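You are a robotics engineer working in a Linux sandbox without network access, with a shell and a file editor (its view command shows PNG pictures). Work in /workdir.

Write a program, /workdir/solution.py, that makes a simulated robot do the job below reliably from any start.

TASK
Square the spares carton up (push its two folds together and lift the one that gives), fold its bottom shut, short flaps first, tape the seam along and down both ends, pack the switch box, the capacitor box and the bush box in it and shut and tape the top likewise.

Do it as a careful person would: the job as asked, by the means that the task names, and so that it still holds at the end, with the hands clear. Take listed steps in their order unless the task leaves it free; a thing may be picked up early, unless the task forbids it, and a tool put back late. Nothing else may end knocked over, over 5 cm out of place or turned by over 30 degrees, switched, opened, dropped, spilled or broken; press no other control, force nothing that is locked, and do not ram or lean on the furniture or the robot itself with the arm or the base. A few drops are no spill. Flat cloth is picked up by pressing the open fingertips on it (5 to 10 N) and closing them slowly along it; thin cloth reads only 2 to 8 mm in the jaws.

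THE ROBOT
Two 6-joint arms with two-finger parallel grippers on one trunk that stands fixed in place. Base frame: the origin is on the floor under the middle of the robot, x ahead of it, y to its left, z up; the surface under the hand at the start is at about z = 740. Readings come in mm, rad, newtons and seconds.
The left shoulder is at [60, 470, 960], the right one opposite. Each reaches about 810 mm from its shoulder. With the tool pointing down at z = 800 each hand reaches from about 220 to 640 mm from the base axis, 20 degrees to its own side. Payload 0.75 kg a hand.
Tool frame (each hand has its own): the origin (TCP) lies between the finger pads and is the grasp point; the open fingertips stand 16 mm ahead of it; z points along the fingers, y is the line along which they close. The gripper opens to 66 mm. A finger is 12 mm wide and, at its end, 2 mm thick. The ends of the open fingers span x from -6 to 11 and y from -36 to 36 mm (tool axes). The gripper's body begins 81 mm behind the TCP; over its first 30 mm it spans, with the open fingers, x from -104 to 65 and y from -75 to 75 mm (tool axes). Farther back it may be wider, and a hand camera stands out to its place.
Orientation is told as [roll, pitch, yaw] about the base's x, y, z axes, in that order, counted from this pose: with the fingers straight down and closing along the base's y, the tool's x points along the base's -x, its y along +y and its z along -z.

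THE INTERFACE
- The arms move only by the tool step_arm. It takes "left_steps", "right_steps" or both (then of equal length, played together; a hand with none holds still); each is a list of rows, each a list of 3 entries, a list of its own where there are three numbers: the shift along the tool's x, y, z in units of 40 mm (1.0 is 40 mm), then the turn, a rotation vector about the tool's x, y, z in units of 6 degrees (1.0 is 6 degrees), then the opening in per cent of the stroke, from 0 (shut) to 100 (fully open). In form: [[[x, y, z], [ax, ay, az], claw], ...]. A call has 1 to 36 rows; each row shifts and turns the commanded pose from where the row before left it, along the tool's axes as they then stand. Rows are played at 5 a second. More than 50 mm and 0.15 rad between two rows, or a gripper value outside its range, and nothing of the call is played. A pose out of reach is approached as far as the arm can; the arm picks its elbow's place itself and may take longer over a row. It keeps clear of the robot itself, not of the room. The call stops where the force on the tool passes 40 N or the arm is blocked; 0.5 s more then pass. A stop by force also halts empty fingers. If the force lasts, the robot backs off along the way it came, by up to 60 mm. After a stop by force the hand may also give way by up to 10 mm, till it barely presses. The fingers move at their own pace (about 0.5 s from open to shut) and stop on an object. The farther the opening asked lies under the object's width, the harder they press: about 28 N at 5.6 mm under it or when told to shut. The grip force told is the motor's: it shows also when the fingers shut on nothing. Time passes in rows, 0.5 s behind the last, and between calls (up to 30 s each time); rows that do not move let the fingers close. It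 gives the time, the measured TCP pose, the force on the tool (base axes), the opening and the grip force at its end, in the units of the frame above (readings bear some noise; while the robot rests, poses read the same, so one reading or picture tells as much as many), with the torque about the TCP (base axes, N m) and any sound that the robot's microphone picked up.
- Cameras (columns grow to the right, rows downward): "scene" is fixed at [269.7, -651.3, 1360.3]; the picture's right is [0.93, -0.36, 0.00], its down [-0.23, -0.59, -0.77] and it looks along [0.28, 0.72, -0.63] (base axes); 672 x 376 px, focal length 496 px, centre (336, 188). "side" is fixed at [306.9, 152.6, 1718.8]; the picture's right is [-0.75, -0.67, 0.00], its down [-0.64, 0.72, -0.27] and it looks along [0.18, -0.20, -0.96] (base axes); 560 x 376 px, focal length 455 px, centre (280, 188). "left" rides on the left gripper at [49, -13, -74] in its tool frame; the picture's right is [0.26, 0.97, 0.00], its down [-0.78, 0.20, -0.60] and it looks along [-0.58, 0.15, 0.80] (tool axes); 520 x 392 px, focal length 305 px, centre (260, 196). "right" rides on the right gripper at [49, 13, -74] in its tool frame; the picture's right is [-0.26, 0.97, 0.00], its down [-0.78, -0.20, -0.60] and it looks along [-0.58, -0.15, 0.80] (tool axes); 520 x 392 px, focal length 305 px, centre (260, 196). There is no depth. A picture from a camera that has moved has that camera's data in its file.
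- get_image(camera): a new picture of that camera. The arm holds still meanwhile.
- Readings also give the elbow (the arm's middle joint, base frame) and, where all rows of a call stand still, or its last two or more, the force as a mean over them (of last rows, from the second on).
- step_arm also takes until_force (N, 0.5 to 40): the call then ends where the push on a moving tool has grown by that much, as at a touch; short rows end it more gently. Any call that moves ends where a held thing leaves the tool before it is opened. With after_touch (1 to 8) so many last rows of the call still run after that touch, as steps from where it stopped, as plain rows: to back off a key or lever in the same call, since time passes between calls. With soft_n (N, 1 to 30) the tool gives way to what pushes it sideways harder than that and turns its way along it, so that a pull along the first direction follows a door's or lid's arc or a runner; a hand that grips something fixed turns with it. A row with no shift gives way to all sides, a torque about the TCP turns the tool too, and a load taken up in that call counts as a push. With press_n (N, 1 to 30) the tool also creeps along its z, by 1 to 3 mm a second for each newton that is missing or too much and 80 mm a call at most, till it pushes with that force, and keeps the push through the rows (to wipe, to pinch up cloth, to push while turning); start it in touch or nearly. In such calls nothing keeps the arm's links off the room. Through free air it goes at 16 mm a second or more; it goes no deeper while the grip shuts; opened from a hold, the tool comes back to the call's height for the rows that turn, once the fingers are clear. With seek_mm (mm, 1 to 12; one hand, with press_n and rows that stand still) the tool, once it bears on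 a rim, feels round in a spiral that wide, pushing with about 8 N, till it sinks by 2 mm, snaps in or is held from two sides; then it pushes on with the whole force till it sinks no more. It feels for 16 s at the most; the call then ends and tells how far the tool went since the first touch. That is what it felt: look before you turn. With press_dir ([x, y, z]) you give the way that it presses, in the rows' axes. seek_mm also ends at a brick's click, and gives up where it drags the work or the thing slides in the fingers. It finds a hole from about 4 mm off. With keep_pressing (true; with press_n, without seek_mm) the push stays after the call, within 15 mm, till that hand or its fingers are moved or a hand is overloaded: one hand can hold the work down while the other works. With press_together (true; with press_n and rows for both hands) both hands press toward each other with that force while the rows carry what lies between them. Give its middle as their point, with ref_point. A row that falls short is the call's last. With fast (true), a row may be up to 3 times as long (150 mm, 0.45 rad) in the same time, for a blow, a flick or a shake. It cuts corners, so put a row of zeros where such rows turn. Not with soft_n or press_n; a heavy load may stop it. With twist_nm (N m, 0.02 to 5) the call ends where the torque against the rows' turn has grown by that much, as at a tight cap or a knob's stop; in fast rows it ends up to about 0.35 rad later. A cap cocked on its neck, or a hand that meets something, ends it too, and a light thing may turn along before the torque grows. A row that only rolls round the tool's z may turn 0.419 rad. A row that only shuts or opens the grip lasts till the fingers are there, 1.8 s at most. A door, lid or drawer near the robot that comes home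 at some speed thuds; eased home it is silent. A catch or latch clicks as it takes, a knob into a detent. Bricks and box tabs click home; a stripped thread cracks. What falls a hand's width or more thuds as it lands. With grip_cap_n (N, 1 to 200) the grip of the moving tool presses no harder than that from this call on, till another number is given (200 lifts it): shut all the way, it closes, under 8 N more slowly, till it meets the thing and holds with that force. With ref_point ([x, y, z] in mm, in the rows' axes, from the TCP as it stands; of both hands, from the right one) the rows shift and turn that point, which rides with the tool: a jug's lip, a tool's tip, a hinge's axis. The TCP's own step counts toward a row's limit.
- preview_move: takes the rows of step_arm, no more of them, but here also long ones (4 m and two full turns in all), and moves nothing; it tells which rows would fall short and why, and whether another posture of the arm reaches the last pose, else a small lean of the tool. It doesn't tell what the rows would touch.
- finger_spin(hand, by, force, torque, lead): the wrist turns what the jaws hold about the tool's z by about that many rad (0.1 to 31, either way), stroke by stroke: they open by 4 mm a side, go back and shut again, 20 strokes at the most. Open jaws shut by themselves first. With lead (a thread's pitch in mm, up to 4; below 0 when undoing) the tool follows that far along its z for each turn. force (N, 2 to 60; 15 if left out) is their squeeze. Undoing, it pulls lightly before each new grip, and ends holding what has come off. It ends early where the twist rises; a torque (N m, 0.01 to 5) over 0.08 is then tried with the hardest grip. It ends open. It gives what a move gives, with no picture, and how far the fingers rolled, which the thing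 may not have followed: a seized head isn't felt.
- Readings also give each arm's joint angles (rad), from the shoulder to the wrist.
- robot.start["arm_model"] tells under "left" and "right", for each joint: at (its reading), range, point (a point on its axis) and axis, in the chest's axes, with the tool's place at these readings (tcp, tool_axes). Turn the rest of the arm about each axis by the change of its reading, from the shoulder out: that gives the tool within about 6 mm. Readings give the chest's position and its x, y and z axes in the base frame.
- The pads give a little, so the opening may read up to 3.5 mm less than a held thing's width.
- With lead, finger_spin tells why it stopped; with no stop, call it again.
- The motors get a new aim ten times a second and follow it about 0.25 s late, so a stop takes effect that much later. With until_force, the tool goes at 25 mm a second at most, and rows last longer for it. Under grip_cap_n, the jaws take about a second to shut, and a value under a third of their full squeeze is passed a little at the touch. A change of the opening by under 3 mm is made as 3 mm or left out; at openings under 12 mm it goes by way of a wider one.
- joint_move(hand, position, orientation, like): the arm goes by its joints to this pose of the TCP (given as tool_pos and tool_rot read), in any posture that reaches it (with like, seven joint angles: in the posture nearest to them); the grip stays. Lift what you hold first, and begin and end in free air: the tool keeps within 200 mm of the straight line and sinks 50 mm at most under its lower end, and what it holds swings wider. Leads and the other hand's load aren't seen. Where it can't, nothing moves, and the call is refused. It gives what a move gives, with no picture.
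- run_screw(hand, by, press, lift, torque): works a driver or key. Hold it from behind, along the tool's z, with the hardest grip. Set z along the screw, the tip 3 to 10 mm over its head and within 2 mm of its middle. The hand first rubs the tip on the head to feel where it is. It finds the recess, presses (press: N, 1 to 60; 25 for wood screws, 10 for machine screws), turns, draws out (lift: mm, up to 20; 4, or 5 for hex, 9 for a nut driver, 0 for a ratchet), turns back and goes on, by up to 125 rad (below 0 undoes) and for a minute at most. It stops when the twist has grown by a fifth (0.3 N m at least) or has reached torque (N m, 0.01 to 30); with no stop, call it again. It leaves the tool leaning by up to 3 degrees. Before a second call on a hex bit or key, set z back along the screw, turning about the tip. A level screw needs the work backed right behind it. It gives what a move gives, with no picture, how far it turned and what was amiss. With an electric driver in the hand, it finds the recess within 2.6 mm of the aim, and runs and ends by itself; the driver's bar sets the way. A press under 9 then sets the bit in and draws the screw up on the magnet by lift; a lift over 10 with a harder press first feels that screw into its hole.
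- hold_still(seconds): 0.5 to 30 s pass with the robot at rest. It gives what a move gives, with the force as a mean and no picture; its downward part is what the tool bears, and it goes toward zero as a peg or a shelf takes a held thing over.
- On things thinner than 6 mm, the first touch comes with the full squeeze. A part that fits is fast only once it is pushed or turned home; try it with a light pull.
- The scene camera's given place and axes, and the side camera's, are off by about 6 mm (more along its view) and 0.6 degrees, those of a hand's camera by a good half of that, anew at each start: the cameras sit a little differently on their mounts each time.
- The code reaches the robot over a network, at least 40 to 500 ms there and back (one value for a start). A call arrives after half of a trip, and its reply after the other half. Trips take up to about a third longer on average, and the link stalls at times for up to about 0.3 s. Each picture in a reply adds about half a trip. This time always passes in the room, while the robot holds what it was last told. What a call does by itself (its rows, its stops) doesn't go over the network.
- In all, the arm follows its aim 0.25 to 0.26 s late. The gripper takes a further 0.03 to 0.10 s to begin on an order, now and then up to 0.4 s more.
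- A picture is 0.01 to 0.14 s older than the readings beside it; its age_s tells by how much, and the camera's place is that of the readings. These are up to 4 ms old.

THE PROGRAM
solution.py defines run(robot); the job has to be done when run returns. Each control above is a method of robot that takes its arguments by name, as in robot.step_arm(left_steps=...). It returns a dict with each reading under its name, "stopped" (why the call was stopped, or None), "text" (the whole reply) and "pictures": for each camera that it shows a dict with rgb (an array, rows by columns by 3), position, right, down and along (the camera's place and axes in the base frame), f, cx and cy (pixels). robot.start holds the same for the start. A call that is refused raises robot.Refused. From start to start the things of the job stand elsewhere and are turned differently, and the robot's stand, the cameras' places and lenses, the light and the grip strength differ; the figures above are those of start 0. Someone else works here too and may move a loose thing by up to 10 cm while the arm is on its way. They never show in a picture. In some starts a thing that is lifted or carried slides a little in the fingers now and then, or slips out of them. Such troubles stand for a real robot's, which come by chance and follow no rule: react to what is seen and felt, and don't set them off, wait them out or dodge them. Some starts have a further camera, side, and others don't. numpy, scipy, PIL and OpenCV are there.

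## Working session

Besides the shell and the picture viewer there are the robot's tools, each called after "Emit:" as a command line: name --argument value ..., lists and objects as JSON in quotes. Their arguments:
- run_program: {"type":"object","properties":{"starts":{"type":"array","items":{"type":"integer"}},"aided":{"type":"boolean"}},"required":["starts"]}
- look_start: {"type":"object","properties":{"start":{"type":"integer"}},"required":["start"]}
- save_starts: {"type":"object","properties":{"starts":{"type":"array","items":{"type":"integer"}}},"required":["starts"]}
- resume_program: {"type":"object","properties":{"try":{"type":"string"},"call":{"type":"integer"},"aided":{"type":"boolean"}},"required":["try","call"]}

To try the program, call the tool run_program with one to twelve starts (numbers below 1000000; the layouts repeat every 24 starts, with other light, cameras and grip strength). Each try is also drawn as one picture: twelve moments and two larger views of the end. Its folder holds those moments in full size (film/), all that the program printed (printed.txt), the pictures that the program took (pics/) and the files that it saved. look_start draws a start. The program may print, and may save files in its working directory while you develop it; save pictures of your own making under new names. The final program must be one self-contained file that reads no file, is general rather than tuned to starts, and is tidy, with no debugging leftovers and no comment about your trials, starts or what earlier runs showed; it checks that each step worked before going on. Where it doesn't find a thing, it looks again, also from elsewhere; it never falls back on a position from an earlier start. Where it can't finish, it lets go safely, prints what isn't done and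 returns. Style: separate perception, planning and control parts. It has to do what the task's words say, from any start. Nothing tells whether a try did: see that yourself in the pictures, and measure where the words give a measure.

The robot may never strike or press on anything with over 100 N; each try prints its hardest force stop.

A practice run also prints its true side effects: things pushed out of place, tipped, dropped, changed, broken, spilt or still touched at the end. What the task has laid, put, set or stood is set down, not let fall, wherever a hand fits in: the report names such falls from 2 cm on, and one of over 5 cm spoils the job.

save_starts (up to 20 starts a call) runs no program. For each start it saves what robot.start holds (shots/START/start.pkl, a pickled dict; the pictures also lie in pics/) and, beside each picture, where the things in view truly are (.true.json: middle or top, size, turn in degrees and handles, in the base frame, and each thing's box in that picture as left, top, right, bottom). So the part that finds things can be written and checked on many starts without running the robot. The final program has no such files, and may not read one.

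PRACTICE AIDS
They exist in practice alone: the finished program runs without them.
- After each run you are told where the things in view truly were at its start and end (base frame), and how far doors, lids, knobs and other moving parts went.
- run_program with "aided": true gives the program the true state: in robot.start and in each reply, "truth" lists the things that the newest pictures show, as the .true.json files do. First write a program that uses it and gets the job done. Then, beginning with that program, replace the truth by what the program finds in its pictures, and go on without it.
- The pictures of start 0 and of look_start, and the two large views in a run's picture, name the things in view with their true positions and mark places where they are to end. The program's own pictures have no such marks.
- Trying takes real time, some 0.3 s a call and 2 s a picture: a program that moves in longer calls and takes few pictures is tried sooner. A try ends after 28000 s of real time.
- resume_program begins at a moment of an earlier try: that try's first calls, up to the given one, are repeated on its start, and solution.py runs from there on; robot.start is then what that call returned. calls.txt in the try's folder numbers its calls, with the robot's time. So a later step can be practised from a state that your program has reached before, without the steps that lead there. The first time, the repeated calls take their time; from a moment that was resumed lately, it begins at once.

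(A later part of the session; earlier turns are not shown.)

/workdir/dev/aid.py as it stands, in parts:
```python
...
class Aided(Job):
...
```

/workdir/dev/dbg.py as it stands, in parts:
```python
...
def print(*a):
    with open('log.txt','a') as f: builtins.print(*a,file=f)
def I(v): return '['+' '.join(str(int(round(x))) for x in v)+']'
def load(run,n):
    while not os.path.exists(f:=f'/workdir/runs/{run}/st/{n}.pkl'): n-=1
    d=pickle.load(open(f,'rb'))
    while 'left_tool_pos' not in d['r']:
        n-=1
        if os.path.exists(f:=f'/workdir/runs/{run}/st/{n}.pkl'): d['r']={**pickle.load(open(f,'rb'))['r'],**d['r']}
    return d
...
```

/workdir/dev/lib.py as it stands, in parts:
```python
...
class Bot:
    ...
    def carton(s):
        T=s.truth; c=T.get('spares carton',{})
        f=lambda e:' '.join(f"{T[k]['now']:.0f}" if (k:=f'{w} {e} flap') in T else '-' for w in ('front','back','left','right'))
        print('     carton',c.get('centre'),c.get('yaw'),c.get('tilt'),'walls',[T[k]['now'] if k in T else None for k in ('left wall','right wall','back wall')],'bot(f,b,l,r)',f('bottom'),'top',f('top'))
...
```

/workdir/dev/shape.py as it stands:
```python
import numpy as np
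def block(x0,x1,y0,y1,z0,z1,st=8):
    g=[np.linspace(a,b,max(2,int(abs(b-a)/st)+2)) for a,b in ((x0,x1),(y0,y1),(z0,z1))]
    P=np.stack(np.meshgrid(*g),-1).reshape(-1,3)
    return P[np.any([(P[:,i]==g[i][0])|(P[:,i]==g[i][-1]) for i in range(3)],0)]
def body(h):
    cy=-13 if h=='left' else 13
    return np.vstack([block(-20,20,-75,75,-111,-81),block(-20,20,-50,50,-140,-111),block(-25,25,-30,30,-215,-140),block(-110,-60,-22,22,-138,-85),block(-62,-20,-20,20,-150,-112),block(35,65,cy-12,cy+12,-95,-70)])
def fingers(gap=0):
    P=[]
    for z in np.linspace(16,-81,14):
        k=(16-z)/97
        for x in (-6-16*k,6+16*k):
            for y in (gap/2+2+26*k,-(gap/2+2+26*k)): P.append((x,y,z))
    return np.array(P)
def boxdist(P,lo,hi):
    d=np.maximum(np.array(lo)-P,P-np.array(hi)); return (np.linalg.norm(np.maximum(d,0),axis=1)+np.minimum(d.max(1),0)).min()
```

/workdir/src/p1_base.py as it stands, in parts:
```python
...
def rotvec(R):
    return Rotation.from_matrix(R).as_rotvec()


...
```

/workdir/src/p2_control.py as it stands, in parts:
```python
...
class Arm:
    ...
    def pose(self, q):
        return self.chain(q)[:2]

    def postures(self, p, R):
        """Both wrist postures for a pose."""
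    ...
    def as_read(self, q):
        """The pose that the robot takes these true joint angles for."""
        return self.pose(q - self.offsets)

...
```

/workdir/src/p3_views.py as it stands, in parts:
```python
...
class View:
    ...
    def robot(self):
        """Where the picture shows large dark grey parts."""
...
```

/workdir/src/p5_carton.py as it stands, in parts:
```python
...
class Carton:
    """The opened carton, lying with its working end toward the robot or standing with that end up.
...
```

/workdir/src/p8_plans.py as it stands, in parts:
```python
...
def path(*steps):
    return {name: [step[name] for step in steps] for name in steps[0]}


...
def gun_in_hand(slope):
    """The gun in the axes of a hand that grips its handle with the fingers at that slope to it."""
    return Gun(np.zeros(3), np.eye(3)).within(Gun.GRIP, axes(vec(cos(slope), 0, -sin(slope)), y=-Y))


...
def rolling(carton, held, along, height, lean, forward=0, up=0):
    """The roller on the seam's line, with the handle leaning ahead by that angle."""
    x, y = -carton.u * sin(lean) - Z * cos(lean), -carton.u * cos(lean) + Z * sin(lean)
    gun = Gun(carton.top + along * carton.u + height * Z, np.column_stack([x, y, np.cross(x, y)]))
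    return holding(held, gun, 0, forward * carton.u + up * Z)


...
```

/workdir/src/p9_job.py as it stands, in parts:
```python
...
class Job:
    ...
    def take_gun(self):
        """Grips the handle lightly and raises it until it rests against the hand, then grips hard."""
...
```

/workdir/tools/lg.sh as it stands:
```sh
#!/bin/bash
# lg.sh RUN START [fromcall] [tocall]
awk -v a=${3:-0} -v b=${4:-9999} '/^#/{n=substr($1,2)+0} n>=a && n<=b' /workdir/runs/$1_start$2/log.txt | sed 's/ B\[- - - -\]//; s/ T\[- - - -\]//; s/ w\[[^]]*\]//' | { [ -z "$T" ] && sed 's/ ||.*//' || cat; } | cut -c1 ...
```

View /workdir/view/a.png

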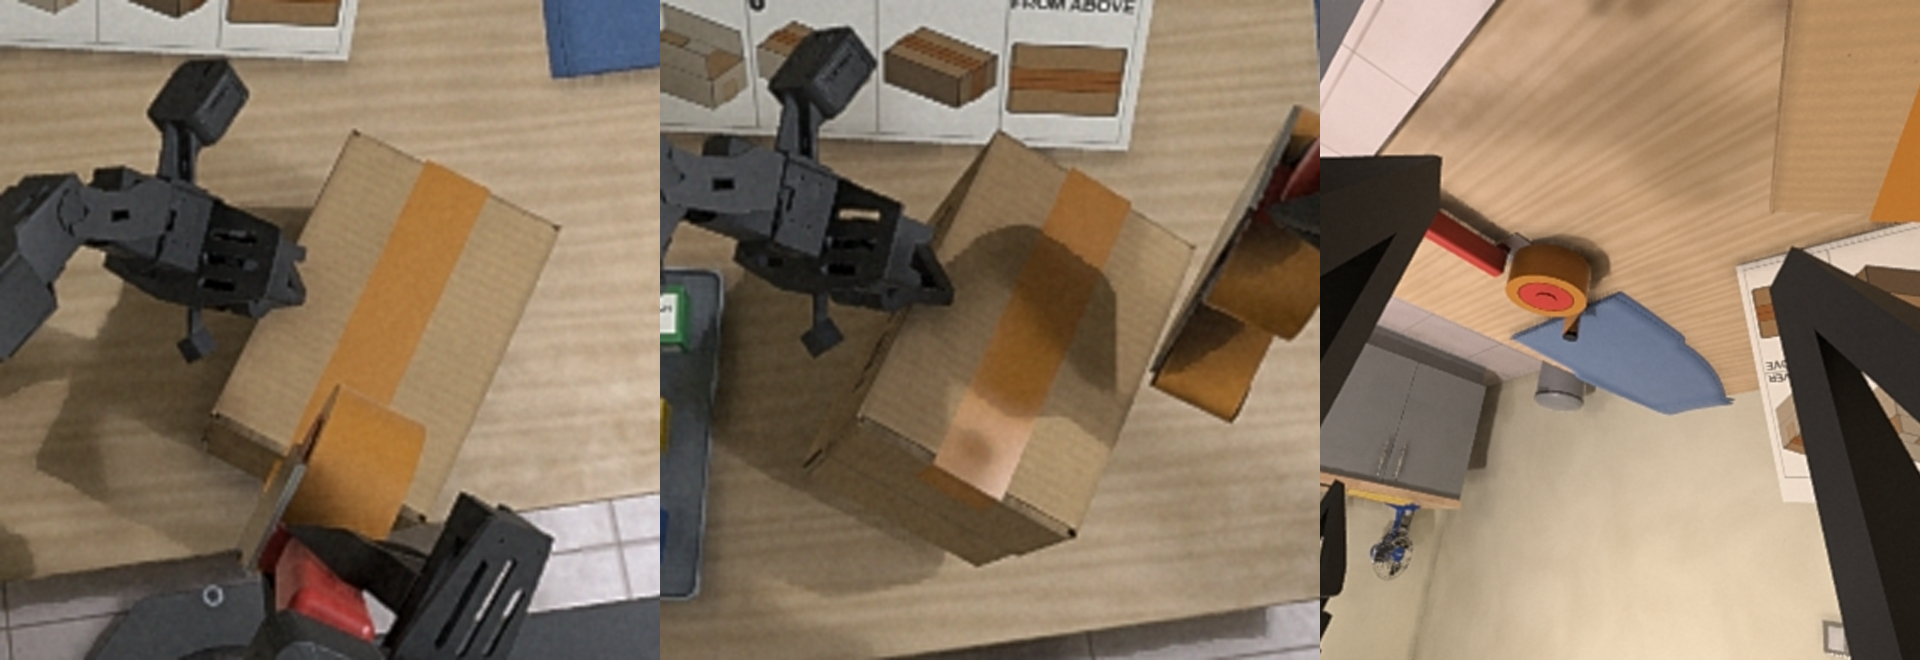

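```bash
cd /workdir
python3 - <<'E'
import cv2,numpy as np,json,glob,pickle
ims=[]
for s in range(24):
    T={}
    for f in glob.glob(f'shots/{s}/pics/*.true.json'): T.update({t['name']:t for t in json.load(open(f))['things']})
    g=T.get('red tape gun'); sh=[t for n,t in T.items() if 'shorts' in n]
    print(s,g and (np.round(g['centre']),round(g['yaw'])),[n for n in T if 'spares' not in n and 'box' not in n and 'gun' not in n])
    st=pickle.load(open(f'shots/{s}/start.pkl','rb')); out=[]
    for c in ('side','scene'):
        p=st['pictures'][c]; K=np.array([[p['f'],0,p['cx']],[0,p['f'],p['cy']],[0,0,1]]); A=np.array([p['right'],p['down'],p['along']])
        H=K@A@np.column_stack([[0,-1.5,0],[-1.5,0,0],np.array([760,-210,755])-p['position']])
        out.append(cv2.warpPerspective(p['rgb'][...,::-1].copy(),H,(160,200),flags=cv2.INTER_LINEAR|cv2.WARP_INVERSE_MAP))
    ims.append(cv2.putText(np.hstack(out),str(s),(3,14),0,0.5,(0,255,255),1))
cv2.imwrite('view/a.png',np.vstack([np.hstack(ims[i:i+5]) if i<20 else np.hstack(ims[i:]+[ims[0]*0]) for i in range(0,24,5)]))
E
```

```text
0 None []
1 (array([ 435., -321.,  769.]), 13) []
2 None []
3 (array([ 452., -335.,  769.]), 6) []
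4 None []
5 (array([ 462., -311.,  769.]), -11) []
6 (array([ 436., -309.,  769.]), 13) []
7 (array([ 445., -343.,  769.]), 3) []
8 None []
9 None []
10 (array([ 437., -330.,  769.]), -11) []
11 None []
12 (array([ 436., -342.,  769.]), 3) ['leaflet']
13 None []
14 None []
15 None []
16 None []
17 (array([ 427., -307.,  769.]), -4) []
18 (array([ 433., -399.,  769.]), 2) ['leaflet']
19 None []
20 (array([ 460., -305.,  769.]), 14) []
21 None ['leaflet']
22 (array([ 472., -375.,  769.]), 0) ['leaflet']
23 None []
```

View /workdir/view/a.png

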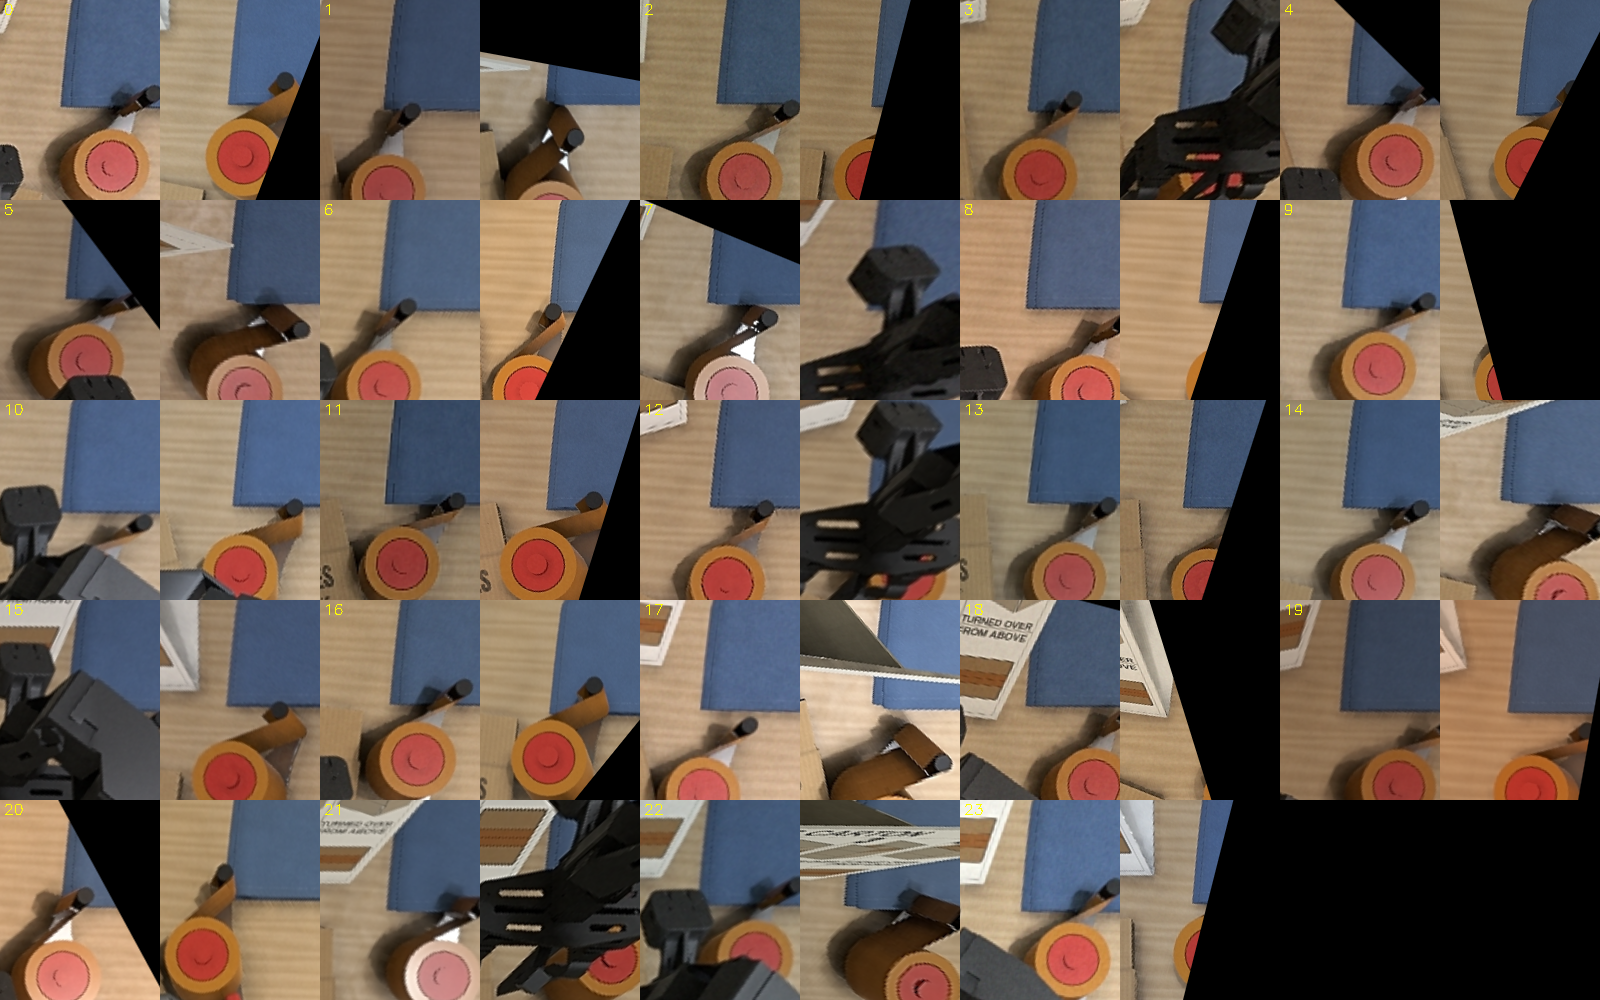

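```bash
cd /workdir && ls runs/067_start0/pics | grep png | sed -n '/^1[6-9][0-9]_\|^2[0-4][0-9]_/p' | tr '\n' ' '; python3 - <<'E'
import cv2,numpy as np,glob,os
R='/workdir/runs/067_start0/pics/'
fs=sorted(glob.glob(R+'*.png'))
sel=[f for f in fs if 175<=int(os.path.basename(f)[:3])<=200]
print([os.path.basename(f) for f in sel])
ims=[]
for f in sel:
    if 'left' in f: continue
    im=cv2.imread(f); im=cv2.resize(im,(int(im.shape[1]*376/im.shape[0]),376)); im=im[:,-500:] if im.shape[1]>=500 else cv2.copyMakeBorder(im,0,0,0,500-im.shape[1],0)
    ims.append(cv2.putText(im.copy(),os.path.basename(f),(3,14),0,0.5,(0,255,255),1))
ims=ims[:12]
while len(ims)%4: ims.append(ims[0]*0)
cv2.imwrite('/workdir/view/a.png',np.vstack([np.hstack(ims[i:i+4]) for i in range(0,len(ims),4)]))
E
```

```text
160_scene.png 161_side.png 162_left.png 163_right.png 170_scene.png 171_side.png 172_left.png 173_right.png 174_side.png 176_scene.png 177_side.png 178_right.png 184_scene.png 185_side.png 186_left.png 187_right.png 189_scene.png 190_side.png 191_left.png 192_right.png 196_side.png 197_scene.png 198_side.png 199_left.png 200_right.png 202_side.png 204_side.png 206_side.png 208_side.png 213_side.png 216_side.png 218_side.png 221_side.png 223_side.png 225_side.png 227_side.png 230_side.png 238_scene.png 239_side.png 240_left.png 241_right.png 242_side.png 244_scene.png 245_side.png 246_left.png 247_right.png ['176_scene.png', '177_side.png', '178_right.png', '184_scene.png', '185_side.png', '186_left.png', '187_right.png', '189_scene.png', '190_side.png', '191_left.png', '192_right.png', '196_side.png', '197_scene.png', '198_side.png', '199_left.png', '200_right.png']
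```

View /workdir/view/a.png

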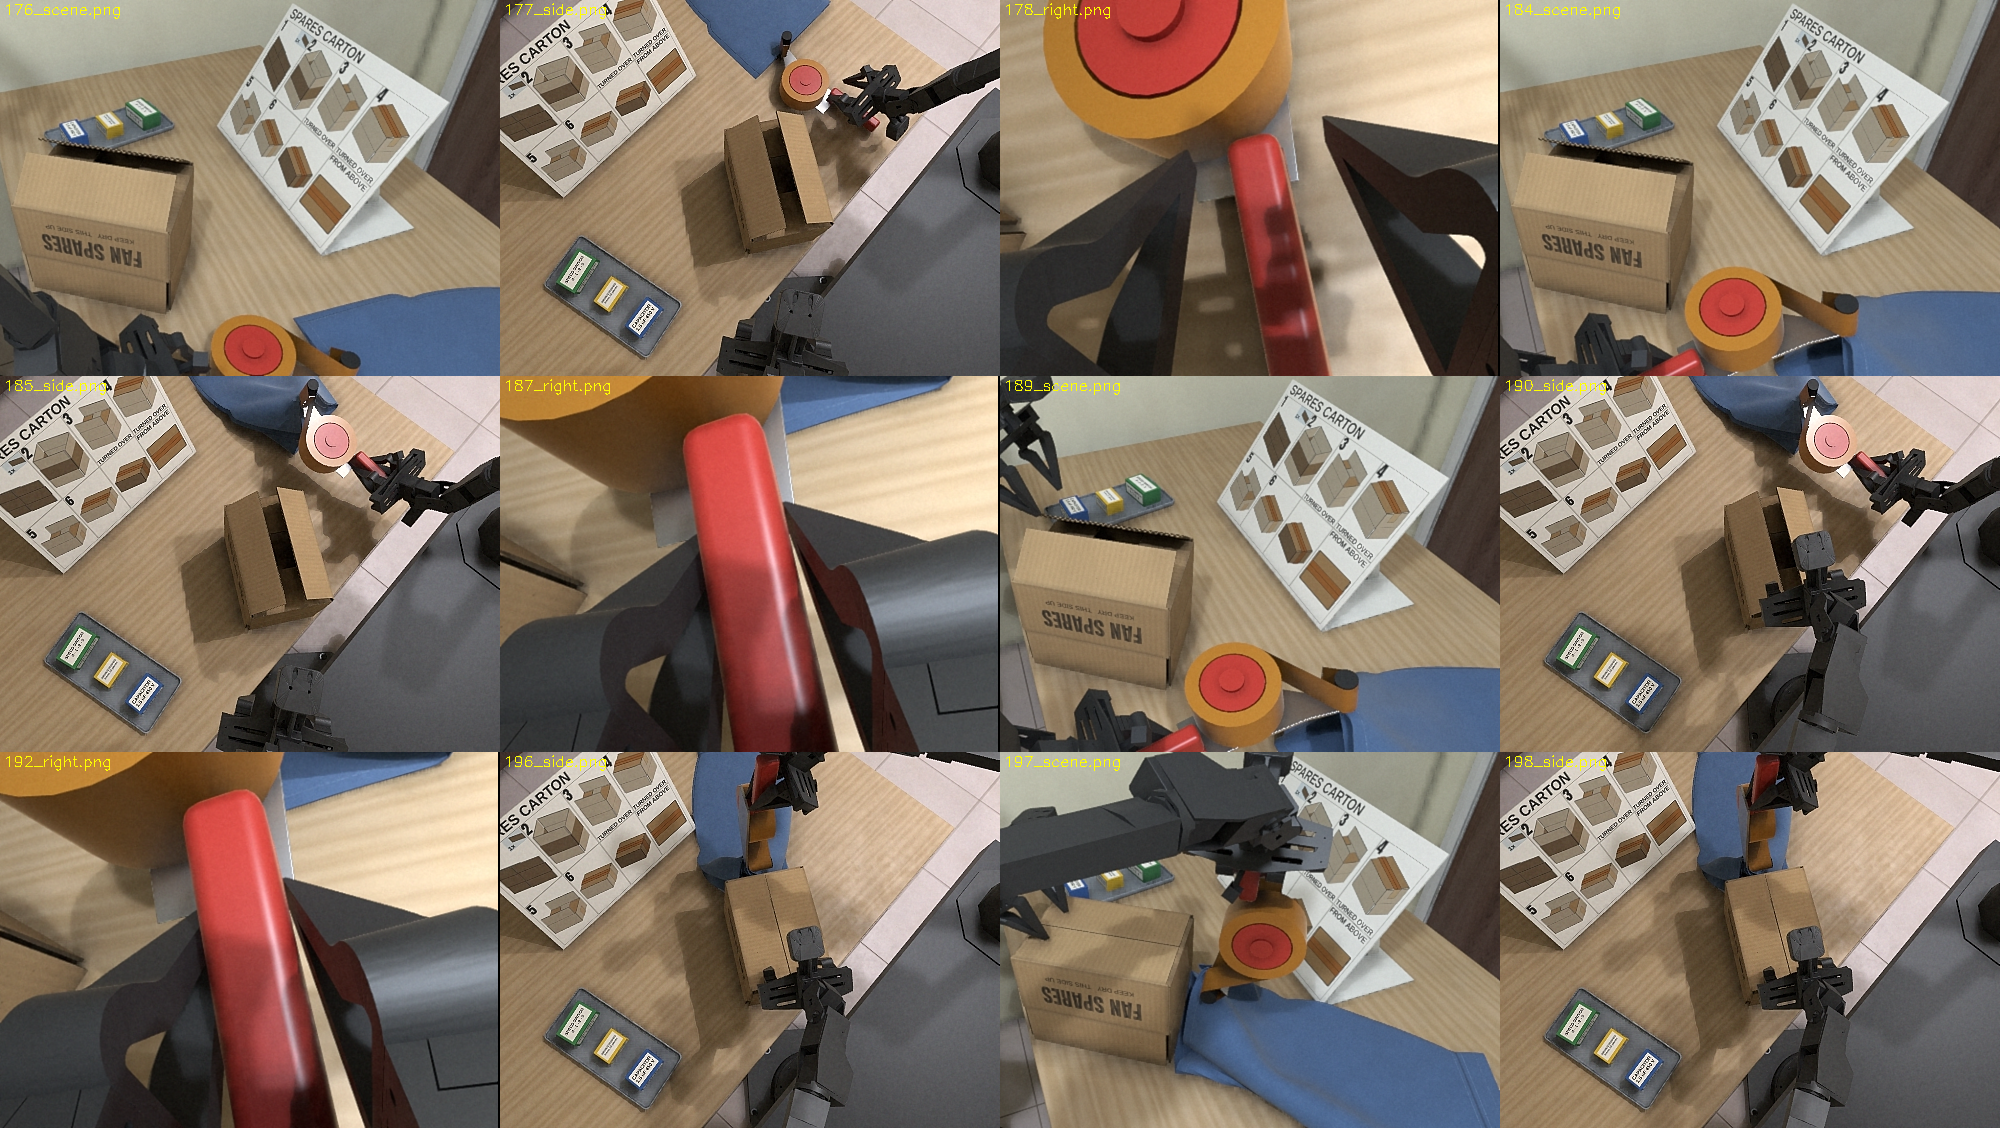

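```bash
cd /workdir && tools/lg.sh 067 14 153 161 | grep -v '^ *\(File\|~\|\^\|self\|try\|if first\|def\)' | cut -c1-170; tools/lg.sh 067 6 83 86 | head -5 | cut -c1-200; python3 - <<'E'
import sys; sys.path.insert(0,'/workdir/dev')
import os; os.chdir('/tmp/dry')
from dbg import *
import builtins
for n in (157,158,159,160):
    d=load('067_start14',n); t=d['truth']['red tape gun']; builtins.print(n,t['centre'],t['yaw'],t['tilt'],t['handles'],d['r']['right_opening'],d['r']['right_grasp_force'])
builtins.print(d['r']['text'][:900])
d=load('067_start6',85); builtins.print(d['r']['text'][:1200])
E
```

```text
#154 252s |r [412 -371 800] e[2 2 -4] F[-3 0 2]
#158 254s |r [414 -370 757] e[4 2 -2] F[-4 -2 6]
#159 258s |r [417 -372 757] e[7 1 -2] F[0 0 4] o26
   STOPPED stopped in row 3 (right hand): the held thing left the tool; the commanded pose is now the measured one
#160 260s |r [408 -372 774] e[23 1 -30] F[1 1 -1] o22
FAILED   File "/workdir/src/p9_job.py", line 212, in take_gun
    s.wanted={h:g[-1] for h,g in as_paths(paths).items()}; return super().move(paths,*a,**k)
    raise Mishap(reply["stopped"]) if reply["stopped"] else OutOfReach("a pose is out of reach")
dbg.Mishap: stopped in row 3 (right hand): the held thing left the tool; the commanded pose is now the measured one

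#84 142s |l [286 33 953] e[0 0 1] F[0 -1 1] |r [283 -190 948] e[0 1 -4] F[-1 1 1]
   SHORT left hand out of reach, approached as far as the arm can: row 4 (row 4: the arm would meet the robot's body; short by 4.0 mm and 0.0 rad)
#85 143s |l [287 34 867] e[1 1 5] F[1 4 2] |r [285 -192 858] e[1 -1 -4] F[-1 -2 2]
FAILED   File "/workdir/src/p9_job.py", line 112, in stand_up
    self.move(lying(50, 65))
157 [ 456.  -356.4  769. ] -0.8000000000000025 0 [array([ 362.1, -372.7,  769. ])] 49.9 0.0
158 [ 457.  -356.4  769. ] -0.8000000000000025 0 [array([ 363.1, -371.7,  769. ])] 49.9 0.0
159 [ 460.  -353.4  769. ] -0.8000000000000025 0 [array([ 366.1, -368.7,  769. ])] 26.4 10.0
160 [ 453.  -355.4  774. ] 0.1999999999999975 2 [array([ 360.1, -372.7,  776. ])] 22.0 10.1
t: 260.0
left_tool_pos: [226.6, 114.7, 1068.8]
left_tool_rot: [0.015, -0.48, -1.023]
left_contact_force: [0.5, -1.4, 0.3]
left_wrist_torque: [0.02, 0.05, 0.02]
left_opening: 66.0
left_grasp_force: 0.2
left_joint angles: [1.175, -0.188, 0.0, 1.826, -0.098, 1.035, 0.185]
left_elbow: [61.1, 467.9, 1266.0]
right_tool_pos: [410.5, -374.4, 778.5]
right_tool_rot: [0.045, 0.691, -3.086]
right_contact_force: [0.6, 0.8, -0.7]
right_wrist_torque: [-0.08, 0.06, 0.01]
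right_opening: 22.0
right_grasp_force: 10.1
right_joint angles: [0.412, 0.356, 0.0, 2.506, -2.492, 0.452, -0.319]
right_elbow: [206.8, -406.0, 1220.0]
right joints allow a turn about the tool's z of: [3.316, -2.618]
chest position: [0.0, 0.0, 960.0]
chest axes: [[1.0, 0.0, 0.0], [0.0, 1.0, 0.0], [0.0, 0.0, 1.0]]
stopped in row 3 (right hand): the held thing left the tool; the commanded pose is now the measured one
t: 143.0
left_tool_pos: [278.0, 22.1, 865.6]
left_tool_rot: [0.002, -1.346, -0.078]
left_contact_force: [0.6, 4.3, 2.1]
left_wrist_torque: [0.03, 0.01, 0.03]
left_opening: 50.0
left_grasp_force: 0.1
left_joint angles: [1.515, 0.731, 0.0, 1.73, -1.527, 1.314, 2.44]
left_elbow: [74.0, 226.0, 1143.0]
left hand out of reach, approached as far as the arm can: row 4 (row 4: the arm would meet the robot's body; short by 4.0 mm and 0.0 rad)
right_tool_pos: [285.1, -183.5, 868.2]
right_tool_rot: [0.04, -1.398, -0.002]
right_contact_force: [-0.9, -2.5, 1.8]
right_wrist_torque: [-0.03, -0.02, -0.05]
right_opening: 50.0
right_grasp_force: 0.2
right_joint angles: [1.47, 0.517, 0.0, 2.354, -1.66, 1.367, 2.873]
right_elbow: [79.9, -271.0, 1191.0]
left joints allow a turn about the tool's z of: [0.524, -0.524]
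right joints allow a turn about the tool's z of: [0.175, -0.873]
chest position: [0.2, 0.1, 959.9]
chest axes: [[1.0, 0.0, 0.0], [0.0, 1.0, 0.0], [0.0, 0.0, 1.0]]
```

```bash
cd /workdir && cat dev/clear.py | head -50; cat > /tmp/scan1.py <<'E'
import sys; sys.path.insert(0,'/workdir/dev')
import os; os.chdir('/tmp/dry')
from dbg import *
import builtins,clear; P=builtins.print
L,R=Arm(1),Arm(-1); held=gun_in_hand(42)
def room(arm,g): 
    o=[(arm.room(q)-0.05*np.linalg.norm(arm.pose(q)[0]-g.p),q) for q in arm.postures(g.p,g.R)]; return o
for closed in (False,True):
  c=Carton(*TAPING_POSE,False,closed)
  P('closed',closed)
  for st in ((-125,-55,-15),(-125,-55,-8),(-125,14,-8),(-100,14,0),(0,14,10),(40,14,30),(70,14,45),(70,14,55),(110,14,50),(135,12,55),(125,-8,62),(125,-62,62),(125,-62,68),(128,-62,36),(160,-50,40)):
    P('  ',st,[(round(r,2),np.round(q,1)) for r,q in room(R,rolling(c,held,*st))][0:2])
E
python3 /tmp/scan1.py
```

```text
"""clearance checks for dry runs"""
import numpy as np
from scipy.spatial import cKDTree
from scipy.spatial.transform import Rotation
from shape import block,boxdist
def parts(h,gap):
    cy=-13 if h=='left' else 13; F=[]
    for z in np.linspace(-5,-81,12):
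        k=(16-z)/97
        for x in (-6-16*k,0,6+16*k):
            for y in (gap/2+2+26*k,gap/2,-gap/2,-(gap/2+2+26*k)): F.append((x,y,z))
    return dict(rail=block(-20,20,-75,75,-111,-81),motor=np.vstack([block(-20,20,-50,50,-140,-111),block(-28,28,-30,30,-230,-140)]),
        d405=np.vstack([block(-110,-60,-22,22,-138,-85),block(-62,-20,-20,20,-150,-112)]),cam=block(35,65,cy-12,cy+12,-95,-70),finger=np.array(F),
        tip=np.array([(x,s*(gap/2+1),16) for x in (-6,6) for s in (1,-1)]))
a=np.linspace(0,2*np.pi,40)
GUN=np.vstack([np.c_[-105+54*np.cos(a),60+54*np.sin(a),0*a+z] for z in (-24,0,24)]+[block(-174,-70,0,60,-29,-27),block(-70,-30,0,26,-29,-27),block(-294,-174,22,45,-17,17)])
def panels(c,C,fl):
    """list of (name,origin,axes,lo,hi); C columns: to left wall, to back wall, to top"""
    out=[]
    for w,n,hw,d in (('left',C[:,0],75,108.5),('right',-C[:,0],75,108.5),('back',C[:,1],110,73.5),('front',-C[:,1],110,73.5)):
        t=np.cross(C[:,2],n); out.append((w+' wall',c+d*n,np.column_stack([t,C[:,2],n]),(-hw,-48,-1.5),(hw,48,1.5)))
        for e,s in (('top',1),('bottom',-1)):
            ang=np.radians(fl.get(f'{w} {e} flap',0)); up=s*C[:,2]; y=up*np.cos(ang)-n*np.sin(ang); sh=hw<100
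            out.append((f'{w} {e} flap',c+d*n+up*(44 if sh else 48),np.column_stack([t,y,np.cross(t,y)]),(-hw+4,0,-1.5),(hw-4,71 if sh else 75,1.5)))
    return out
def check(state,world):
    """state: {hand:(p,R,gap,elbow,wrist)}; returns {pair:distance}"""
    S={}; out={}
    for h,(p,R,gap,el,wr) in state.items():
        for k,P in parts(h,gap).items(): S[h[0]+'.'+k]=p+P@R.T
        d=el-wr; n=np.cross(d,[0,0,1.]); n/=np.linalg.norm(n); m=np.cross(n,d/np.linalg.norm(d))
        S[h[0]+'.fore']=np.array([wr+d*k+33*(n*np.cos(x)+m*np.sin(x)) for k in np.linspace(0,1,16) for x in np.linspace(0,6.28,9)])
    if world.get('held') is not None:
        S['r.gun']=world['held'].moved(*state['right'][:2]).at(GUN)
    elif world.get('gun') is not None: o,G=world['gun']; S['w.gun']=o+GUN@G.T
    T={k:cKDTree(P) for k,P in S.items()}
    for k in S:
        for j in S:
            if k[0]<j[0] and np.linalg.norm(S[k].mean(0)-S[j].mean(0))<420 and not (j=='w.gun' and k in('r.tip','r.finger')): out[k+'|'+j]=T[k].query(S[j],distance_upper_bound=40)[0].min()
        if k[0]=='w' or k.endswith('tip'): continue
        P=S[k]; out[k+'|table']=boxdist(P,(245,-900,700),(1000,900,740)); out[k+'|platform']=boxdist(P,(-400,-900,700),(160,900,835))
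        out[k+'|leaflet']=boxdist(P,(615,-250,700),(900,160,800)); out[k+'|tray']=boxdist(P,(330,182,700),(600,370,752))
        for B in world.get('boxes',[]):
            if 'finger' not in k: out[k+'|box']=min(out.get(k+'|box',99),boxdist((P-B.centre)@B.axes,5-B.half,B.half-5))
        for name,o,A,lo,hi in world.get('carton',[]):
            if np.linalg.norm(P.mean(0)-o)<330: out[k+'|'+name]=boxdist((P-o)@A,lo,hi)
    return out
closed False
   (-125, -55, -15) [(np.float64(0.81), array([ 0.3,  0.4,  1.3,  0.7,  1.1, -0.8])), (np.float64(0.63), array([ 0.3,  0.4,  1.3, -2.4, -1.1,  2.3]))]
   (-125, -55, -8) [(np.float64(0.83), array([ 0.3,  0.3,  1.4,  0.6,  1. , -0.8])), (np.float64(0.54), array([ 0.3,  0.3,  1.4, -2.5, -1. ,  2.3]))]
   (-125, 14, -8) [(np.float64(0.83), array([ 0.3,  0.3,  1.2,  0.6,  1.1, -0.7])), (np.float64(0.47), array([ 0.3,  0.3,  1.2, -2.6, -1.1,  2.5]))]
   (-100, 14, 0) [(np.float64(0.87), array([ 0.5,  0.2,  1.4,  0.4,  1. , -0.6])), (np.float64(0.3), array([ 0.5,  0.2,  1.4, -2.8, -1. ,  2.5]))]
   (0, 14, 10) [(np.float64(0.71), array([ 0.9,  0. ,  1.6, -0.1,  0.8, -0.1])), (np.float64(0.0), array([ 0.9,  0. ,  1.6,  3.1, -0.8,  3. ]))]
   (40, 14, 30) [(np.float64(0.85), array([ 1.3,  0.1,  1.6, -0.8,  1. ,  0.4])), (np.float64(0.3), array([ 1.3,  0.1,  1.6,  2.4, -1. , -2.8]))]
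   (70, 14, 45) [(np.float64(0.98), array([ 1.5,  0.2,  1.5, -1. ,  1.2,  0.6])), (np.float64(0.47), array([ 1.5,  0.2,  1.5,  2.1, -1.2, -2.6]))]
   (70, 14, 55) [(np.float64(0.88), array([ 1.6,  0.3,  1.5, -1.2,  1.3,  0.6])), (np.float64(0.51), array([ 1.6,  0.3,  1.5,  2. , -1.3, -2.5]))]
   (110, 14, 50) [(np.float64(0.85), array([ 1.6,  0.4,  1.4, -1.1,  1.3,  0.6])), (np.float64(0.49), array([ 1.6,  0.4,  1.4,  2. , -1.3, -2.6]))]
   (135, 12, 55) [(np.float64(0.73), array([ 1.7,  0.5,  1.3, -1.1,  1.4,  0.6])), (np.float64(0.42), array([ 1.7,  0.5,  1.3,  2. , -1.4, -2.6]))]
   (125, -8, 62) [(np.float64(0.65), array([ 1.7,  0.6,  1.3, -1.2,  1.4,  0.6])), (np.float64(0.39), array([ 1.7,  0.6,  1.3,  1.9, -1.4, -2.5]))]
   (125, -62, 62) [(np.float64(0.58), array([ 1.7,  0.6,  1.4, -1.3,  1.4,  0.7])), (np.float64(0.44), array([ 1.7,  0.6,  1.4,  1.9, -1.4, -2.4]))]
   (125, -62, 68) [(np.float64(0.49), array([ 1.8,  0.7,  1.3, -1.3,  1.5,  0.7])), (np.float64(0.37), array([ 1.8,  0.7,  1.3,  1.8, -1.5, -2.4]))]
   (128, -62, 36) [(np.float64(0.92), array([ 1.5,  0.3,  1.6, -1. ,  1.1,  0.8])), (np.float64(0.67), array([ 1.5,  0.3,  1.6,  2.2, -1.1, -2.4]))]
   (160, -50, 40) [(np.float64(0.82), array([ 1.6,  0.4,  1.4, -1. ,  1.2,  0.7])), (np.float64(0.62), array([ 1.6,  0.4,  1.4,  2.1, -1.2, -2.4]))]
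closed True
   (-125, -55, -15) [(np.float64(0.75), array([ 0.3,  0.5,  1.4,  0.8,  0.9, -1. ])), (np.float64(0.73), array([ 0.3,  0.5,  1.4, -2.3, -0.9,  2.1]))]
   (-125, -55, -8) [(np.float64(0.66), array([ 0.3,  0.4,  1.6,  0.7,  0.8, -1. ])), (np.float64(0.66), array([ 0.3,  0.4,  1.6, -2.4, -0.8,  2.1]))]
   (-125, 14, -8) [(np.float64(0.82), array([ 0.3,  0.3,  1.4,  0.6,  0.9, -0.8])), (np.float64(0.55), array([ 0.3,  0.3,  1.4, -2.5, -0.9,  2.3]))]
   (-100, 14, 0) [(np.float64(0.65), array([ 0.5,  0.2,  1.6,  0.5,  0.8, -0.7])), (np.float64(0.38), array([ 0.5,  0.2,  1.6, -2.7, -0.8,  2.4]))]
   (0, 14, 10) [(np.float64(0.47), array([ 0.9,  0. ,  1.8, -0.1,  0.6, -0.1])), (np.float64(0.0), array([ 0.9,  0. ,  1.8,  3. , -0.6,  3.1]))]
   (40, 14, 30) [(np.float64(0.69), array([ 1.3,  0.1,  1.8, -0.9,  0.8,  0.6])), (np.float64(0.52), array([ 1.3,  0.1,  1.8,  2.2, -0.8, -2.5]))]
   (70, 14, 45) [(np.float64(0.92), array([ 1.5,  0.3,  1.7, -1.1,  1.1,  0.8])), (np.float64(0.69), array([ 1.5,  0.3,  1.7,  2. , -1.1, -2.4]))]
   (70, 14, 55) [(np.float64(0.79), array([ 1.6,  0.4,  1.6, -1.2,  1.2,  0.8])), (np.float64(0.62), array([ 1.6,  0.4,  1.6,  1.9, -1.2, -2.3]))]
   (110, 14, 50) [(np.float64(0.78), array([ 1.6,  0.4,  1.5, -1.2,  1.2,  0.8])), (np.float64(0.61), array([ 1.6,  0.4,  1.5,  2. , -1.2, -2.4]))]
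   (135, 12, 55) [(np.float64(0.66), array([ 1.7,  0.6,  1.4, -1.2,  1.3,  0.8])), (np.float64(0.5), array([ 1.7,  0.6,  1.4,  2. , -1.3, -2.4]))]
   (125, -8, 62) [(np.float64(0.55), array([ 1.7,  0.7,  1.4, -1.3,  1.4,  0.8])), (np.float64(0.45), array([ 1.7,  0.7,  1.4,  1.9, -1.4, -2.3]))]
   (125, -62, 62) [(np.float64(0.45), array([ 1.7,  0.8,  1.4, -1.3,  1.3,  0.9])), (np.float64(0.45), array([ 1.7,  0.8,  1.4,  1.9, -1.3, -2.2]))]
   (125, -62, 68) [(np.float64(0.35), array([ 1.8,  0.9,  1.3, -1.3,  1.4,  0.9])), (np.float64(0.35), array([ 1.8,  0.9,  1.3,  1.8, -1.4, -2.3]))]
   (128, -62, 36) [(np.float64(0.83), array([ 1.5,  0.4,  1.7, -1.1,  1. ,  1. ])), (np.float64(0.83), array([ 1.5,  0.4,  1.7,  2. , -1. , -2.2]))]
   (160, -50, 40) [(np.float64(0.74), array([ 1.6,  0.5,  1.5, -1.1,  1.1,  0.9])), (np.float64(0.73), array([ 1.6,  0.5,  1.5,  2.1, -1.1, -2.2]))]
```

```bash
cd /workdir && cat > solution.py <<'E'
import sys; sys.path.insert(0,'/workdir/dev')
from aid import *
def run(robot):
    s=Aided(robot,'067_start9',198); b=s.b; h=b.right
    def prev(goals):
        aim=h.aim; rows=[]
        for g in goals:
            q=min(h.arm.postures(g.p,g.R),key=lambda q:np.abs(q-h.q).sum()); p,R=h.arm.as_read(q)
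            rows.append([(aim[1].T@(p-aim[0])/40).tolist(),(np.degrees(rotvec(aim[1].T@R))/6).tolist(),0]); aim=(p,R)
        return robot.preview_move(right_steps=rows)['text']
    for pose in ((386,-108,55),(400,-120,55),(400,-120,63),(410,-130,48)):
      for closed in (False,True):
        c=Carton(*pose,False,closed)
        t=prev([rolling(c,s.held,125,hh,l) for hh,l in ((20,40),(14,50),(-10,55),(-40,55),(-65,55),(-65,60),(-65,65),(-65,70),(-65,75),(-65,80))])
        print(pose,closed,t[:400].replace('\n',' | '))
    g=rolling(Carton(386,-108,55,False,True),s.held,125,-65,62)
    for d in ((0,0,0),(60,0,0),(120,0,0),(0,-60,0),(0,-120,0),(-60,0,0)):
        t=prev([Goal(g.p+vec(*d)+z*Z,g.R) for z in range(100,-90,-10)]); print(I(g.p-200*g.R[:,2]+d),t[:300].replace('\n',' | '))
E
```

```text
(no output)
```

Emit:
resume_program --try "067_start9" --call 198 --aided true

```text
start 9: the program ran to its end; ended at 301 s after 14 calls; force stops 0; side effects: spares carton back bottom is still touched; tape gun is still touched; picture: runs/068_start9/film.png
truly, at the start (base frame, mm): spares carton middle [405.0, 38.0, 742.0], turned -68.0 degrees; switch box middle [543.0, 274.0, 762.0], turned -97.0 degrees; spares carton inside top [366.0, 22.0, 818.0], turned -68.0 degrees; capacitor box middle [376.0, 304.0, 761.0], turned -104.0 degrees; bush box middle [459.0, 289.0, 759.0], turned -100.0 degrees; spares carton left bottom flap middle [315.0, 39.0, 748.0], turned to 0.0 degrees (shut 90.0, open 0.0); spares carton front bottom flap middle [325.0, 5.0, 742.0], turned to 0.0 degrees (shut 90.0, open 0.0); spares tray middle [459.0, 289.0, 746.0], turned -100.0 degrees; spares carton left wall middle [392.0, 71.0, 748.0], turned to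 2.0 degrees (shut 90.0, open 0.0); spares carton back bottom flap middle [382.0, -133.0, 751.0], turned to 0.0 degrees (shut 90.0, open 0.0); spares carton back wall middle [462.0, -101.0, 751.0], turned to 178.0 degrees (shut 90.0, open 0.0); spares carton right bottom flap middle [399.0, -164.0, 744.0], turned to -0.0 degrees (shut 90.0, open 0.0); spares carton left top flap middle [468.0, 102.0, 748.0], turned to 0.0 degrees (shut 90.0, open 0.0); spares carton front top flap middle [485.0, 71.0, 742.0], turned to 0.0 degrees (shut 90.0, open 0.0); spares carton right wall middle [475.0, -133.0, 744.0], turned to 2.0 degrees (shut 90.0, open 0.0); spares carton back top flap middle [542.0, -68.0, 751.0], turned to 0.0 degrees (shut 90.0, open 0.0)
truly, at the end (base frame, mm): spares carton middle [341.0, -167.0, 864.0], turned -34.0 degrees; switch box middle [543.0, 274.0, 762.0], turned -97.0 degrees; spares carton inside top [384.0, -103.0, 906.0], turned -34.0 degrees; capacitor box middle [376.0, 304.0, 761.0], turned -104.0 degrees; bush box middle [459.0, 289.0, 759.0], turned -100.0 degrees; spares carton back bottom flap middle [406.0, -71.0, 912.0], turned to 90.3 degrees (shut 90.0, open 0.0); spares carton back wall middle [428.0, -40.0, 864.0], turned to 90.2 degrees (shut 90.0, open 0.0); red tape gun middle [221.0, 9.0, 973.0], turned -35.0 degrees; spares carton left bottom flap middle [323.0, -62.0, 908.0], turned to 90.0 degrees (shut 90.0, open 0.0); spares carton front bottom flap middle [362.0, -135.0, 912.0], turned to 90.2 degrees (shut 90.0, open 0.0); spares carton right bottom flap middle [445.0, -145.0, 908.0], turned to 90.0 degrees (shut 90.0, open 0.0); spares carton left wall middle [292.0, -40.0, 864.0], turned to 89.8 degrees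 (shut 90.0, open 0.0); spares carton back top flap middle [428.0, -40.0, 778.0], turned to -0.4 degrees (shut 90.0, open 0.0); spares carton right wall middle [476.0, -166.0, 864.0], turned to 89.8 degrees (shut 90.0, open 0.0); spares carton left top flap middle [292.0, -40.0, 782.0], turned to 0.0 degrees (shut 90.0, open 0.0); spares carton right top flap middle [476.0, -167.0, 781.0], turned to 0.0 degrees (shut 90.0, open 0.0)
truly, parts that move: spares carton left bottom flap turns from 90 (shut) to 0 (open) degrees: 0 at the start, -1.2 to 134.6 on the way, 90 at the end; spares carton front bottom flap turns from 90 (shut) to 0 (open) degrees: 0 at the start, 0 to 90.3 on the way, 90.2 at the end; spares carton left wall turns from 90 (shut) to 0 (open) degrees: 2 at the start, 2 to 135 on the way, 89.8 at the end; spares carton back bottom flap turns from 90 (shut) to 0 (open) degrees: 0 at the start, 0 to 90.3 on the way, 90.3 at the end; spares carton back wall turns from 90 (shut) to 0 (open) degrees: 178 at the start, 45 to 178 on the way, 90.2 at the end; spares carton right bottom flap turns from 90 (shut) to 0 (open) degrees: -0 at the start, -0.1 to 134.5 on the way, 90 at the end; spares carton left top flap turns from 90 (shut) to 0 (open) degrees: 0 at the start, 0 to 0 on the way, 0 at the end; spares carton front top flap turns from 90 (shut) to 0 (open) degrees: 0 at the start, -1.4 to 2.1 on the way, 1.2 at the end
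```

```bash
cd /workdir && cat runs/068*/log.txt | cut -c1-420; cat runs/068*/printed.txt | tail -5
```

```text
(386, -108, 55) False every row is in reach
(386, -108, 55) True right hand would fall short: row 8, 9, 10 (row 8: the arm would meet the robot's body; short by 16.0 mm and 0.087 rad; no clear posture reaches the last pose from here)
(400, -120, 55) False every row is in reach
(400, -120, 55) True right hand would fall short: row 8, 9, 10 (row 8: the arm would meet the robot's body; short by 16.0 mm and 0.087 rad; no clear posture reaches the last pose from here)
(400, -120, 63) False every row is in reach
(400, -120, 63) True right hand would fall short: row 8, 9, 10 (row 8: the arm would meet the robot's body; short by 16.0 mm and 0.087 rad; no clear posture reaches the last pose from here)
(410, -130, 48) False every row is in reach
(410, -130, 48) True right hand would fall short: row 8, 9, 10 (row 8: the arm would meet the robot's body; short by 16.0 mm and 0.087 rad; no clear posture reaches the last pose from here)
[-12 25 961] right hand would fall short: row 13, 14, 15, 16, 17, 18, 19 (row 13: the arm would meet the robot's body; short by 8.0 mm and 0.0 rad; no clear posture reaches the last pose from here)
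[48 25 961] right hand would fall short: row 13, 14, 15, 16, 17, 18, 19 (row 13: the arm would meet the robot's body; short by 8.0 mm and 0.0 rad; no clear posture reaches the last pose from here)
[108 25 961] right hand would fall short: row 14, 15, 16, 17, 18, 19 (row 14: the arm would meet the robot's body; short by 9.0 mm and 0.0 rad; no clear posture reaches the last pose from here; it does with the tool turned by [0.0, 0.506, 0.157] rad about the base axes)
[-12 -35 961] right hand would fall short: row 13, 14, 15, 16, 17, 18, 19 (row 13: the arm would meet the robot's body; short by 8.0 mm and 0.0 rad; no clear posture reaches the last pose from here)
[-12 -95 961] right hand would fall short: row 13, 14, 15, 16, 17, 18, 19 (row 13: the arm would meet the robot's body; short by 9.0 mm and 0.0 rad; no clear posture reaches the last pose from here)
[-72 25 961] right hand would fall short: row 13, 14, 15, 16, 17, 18, 19 (row 13: the arm would meet the robot's body; short by 7.0 mm and 0.0 rad; no clear posture reaches the last pose from here)
```

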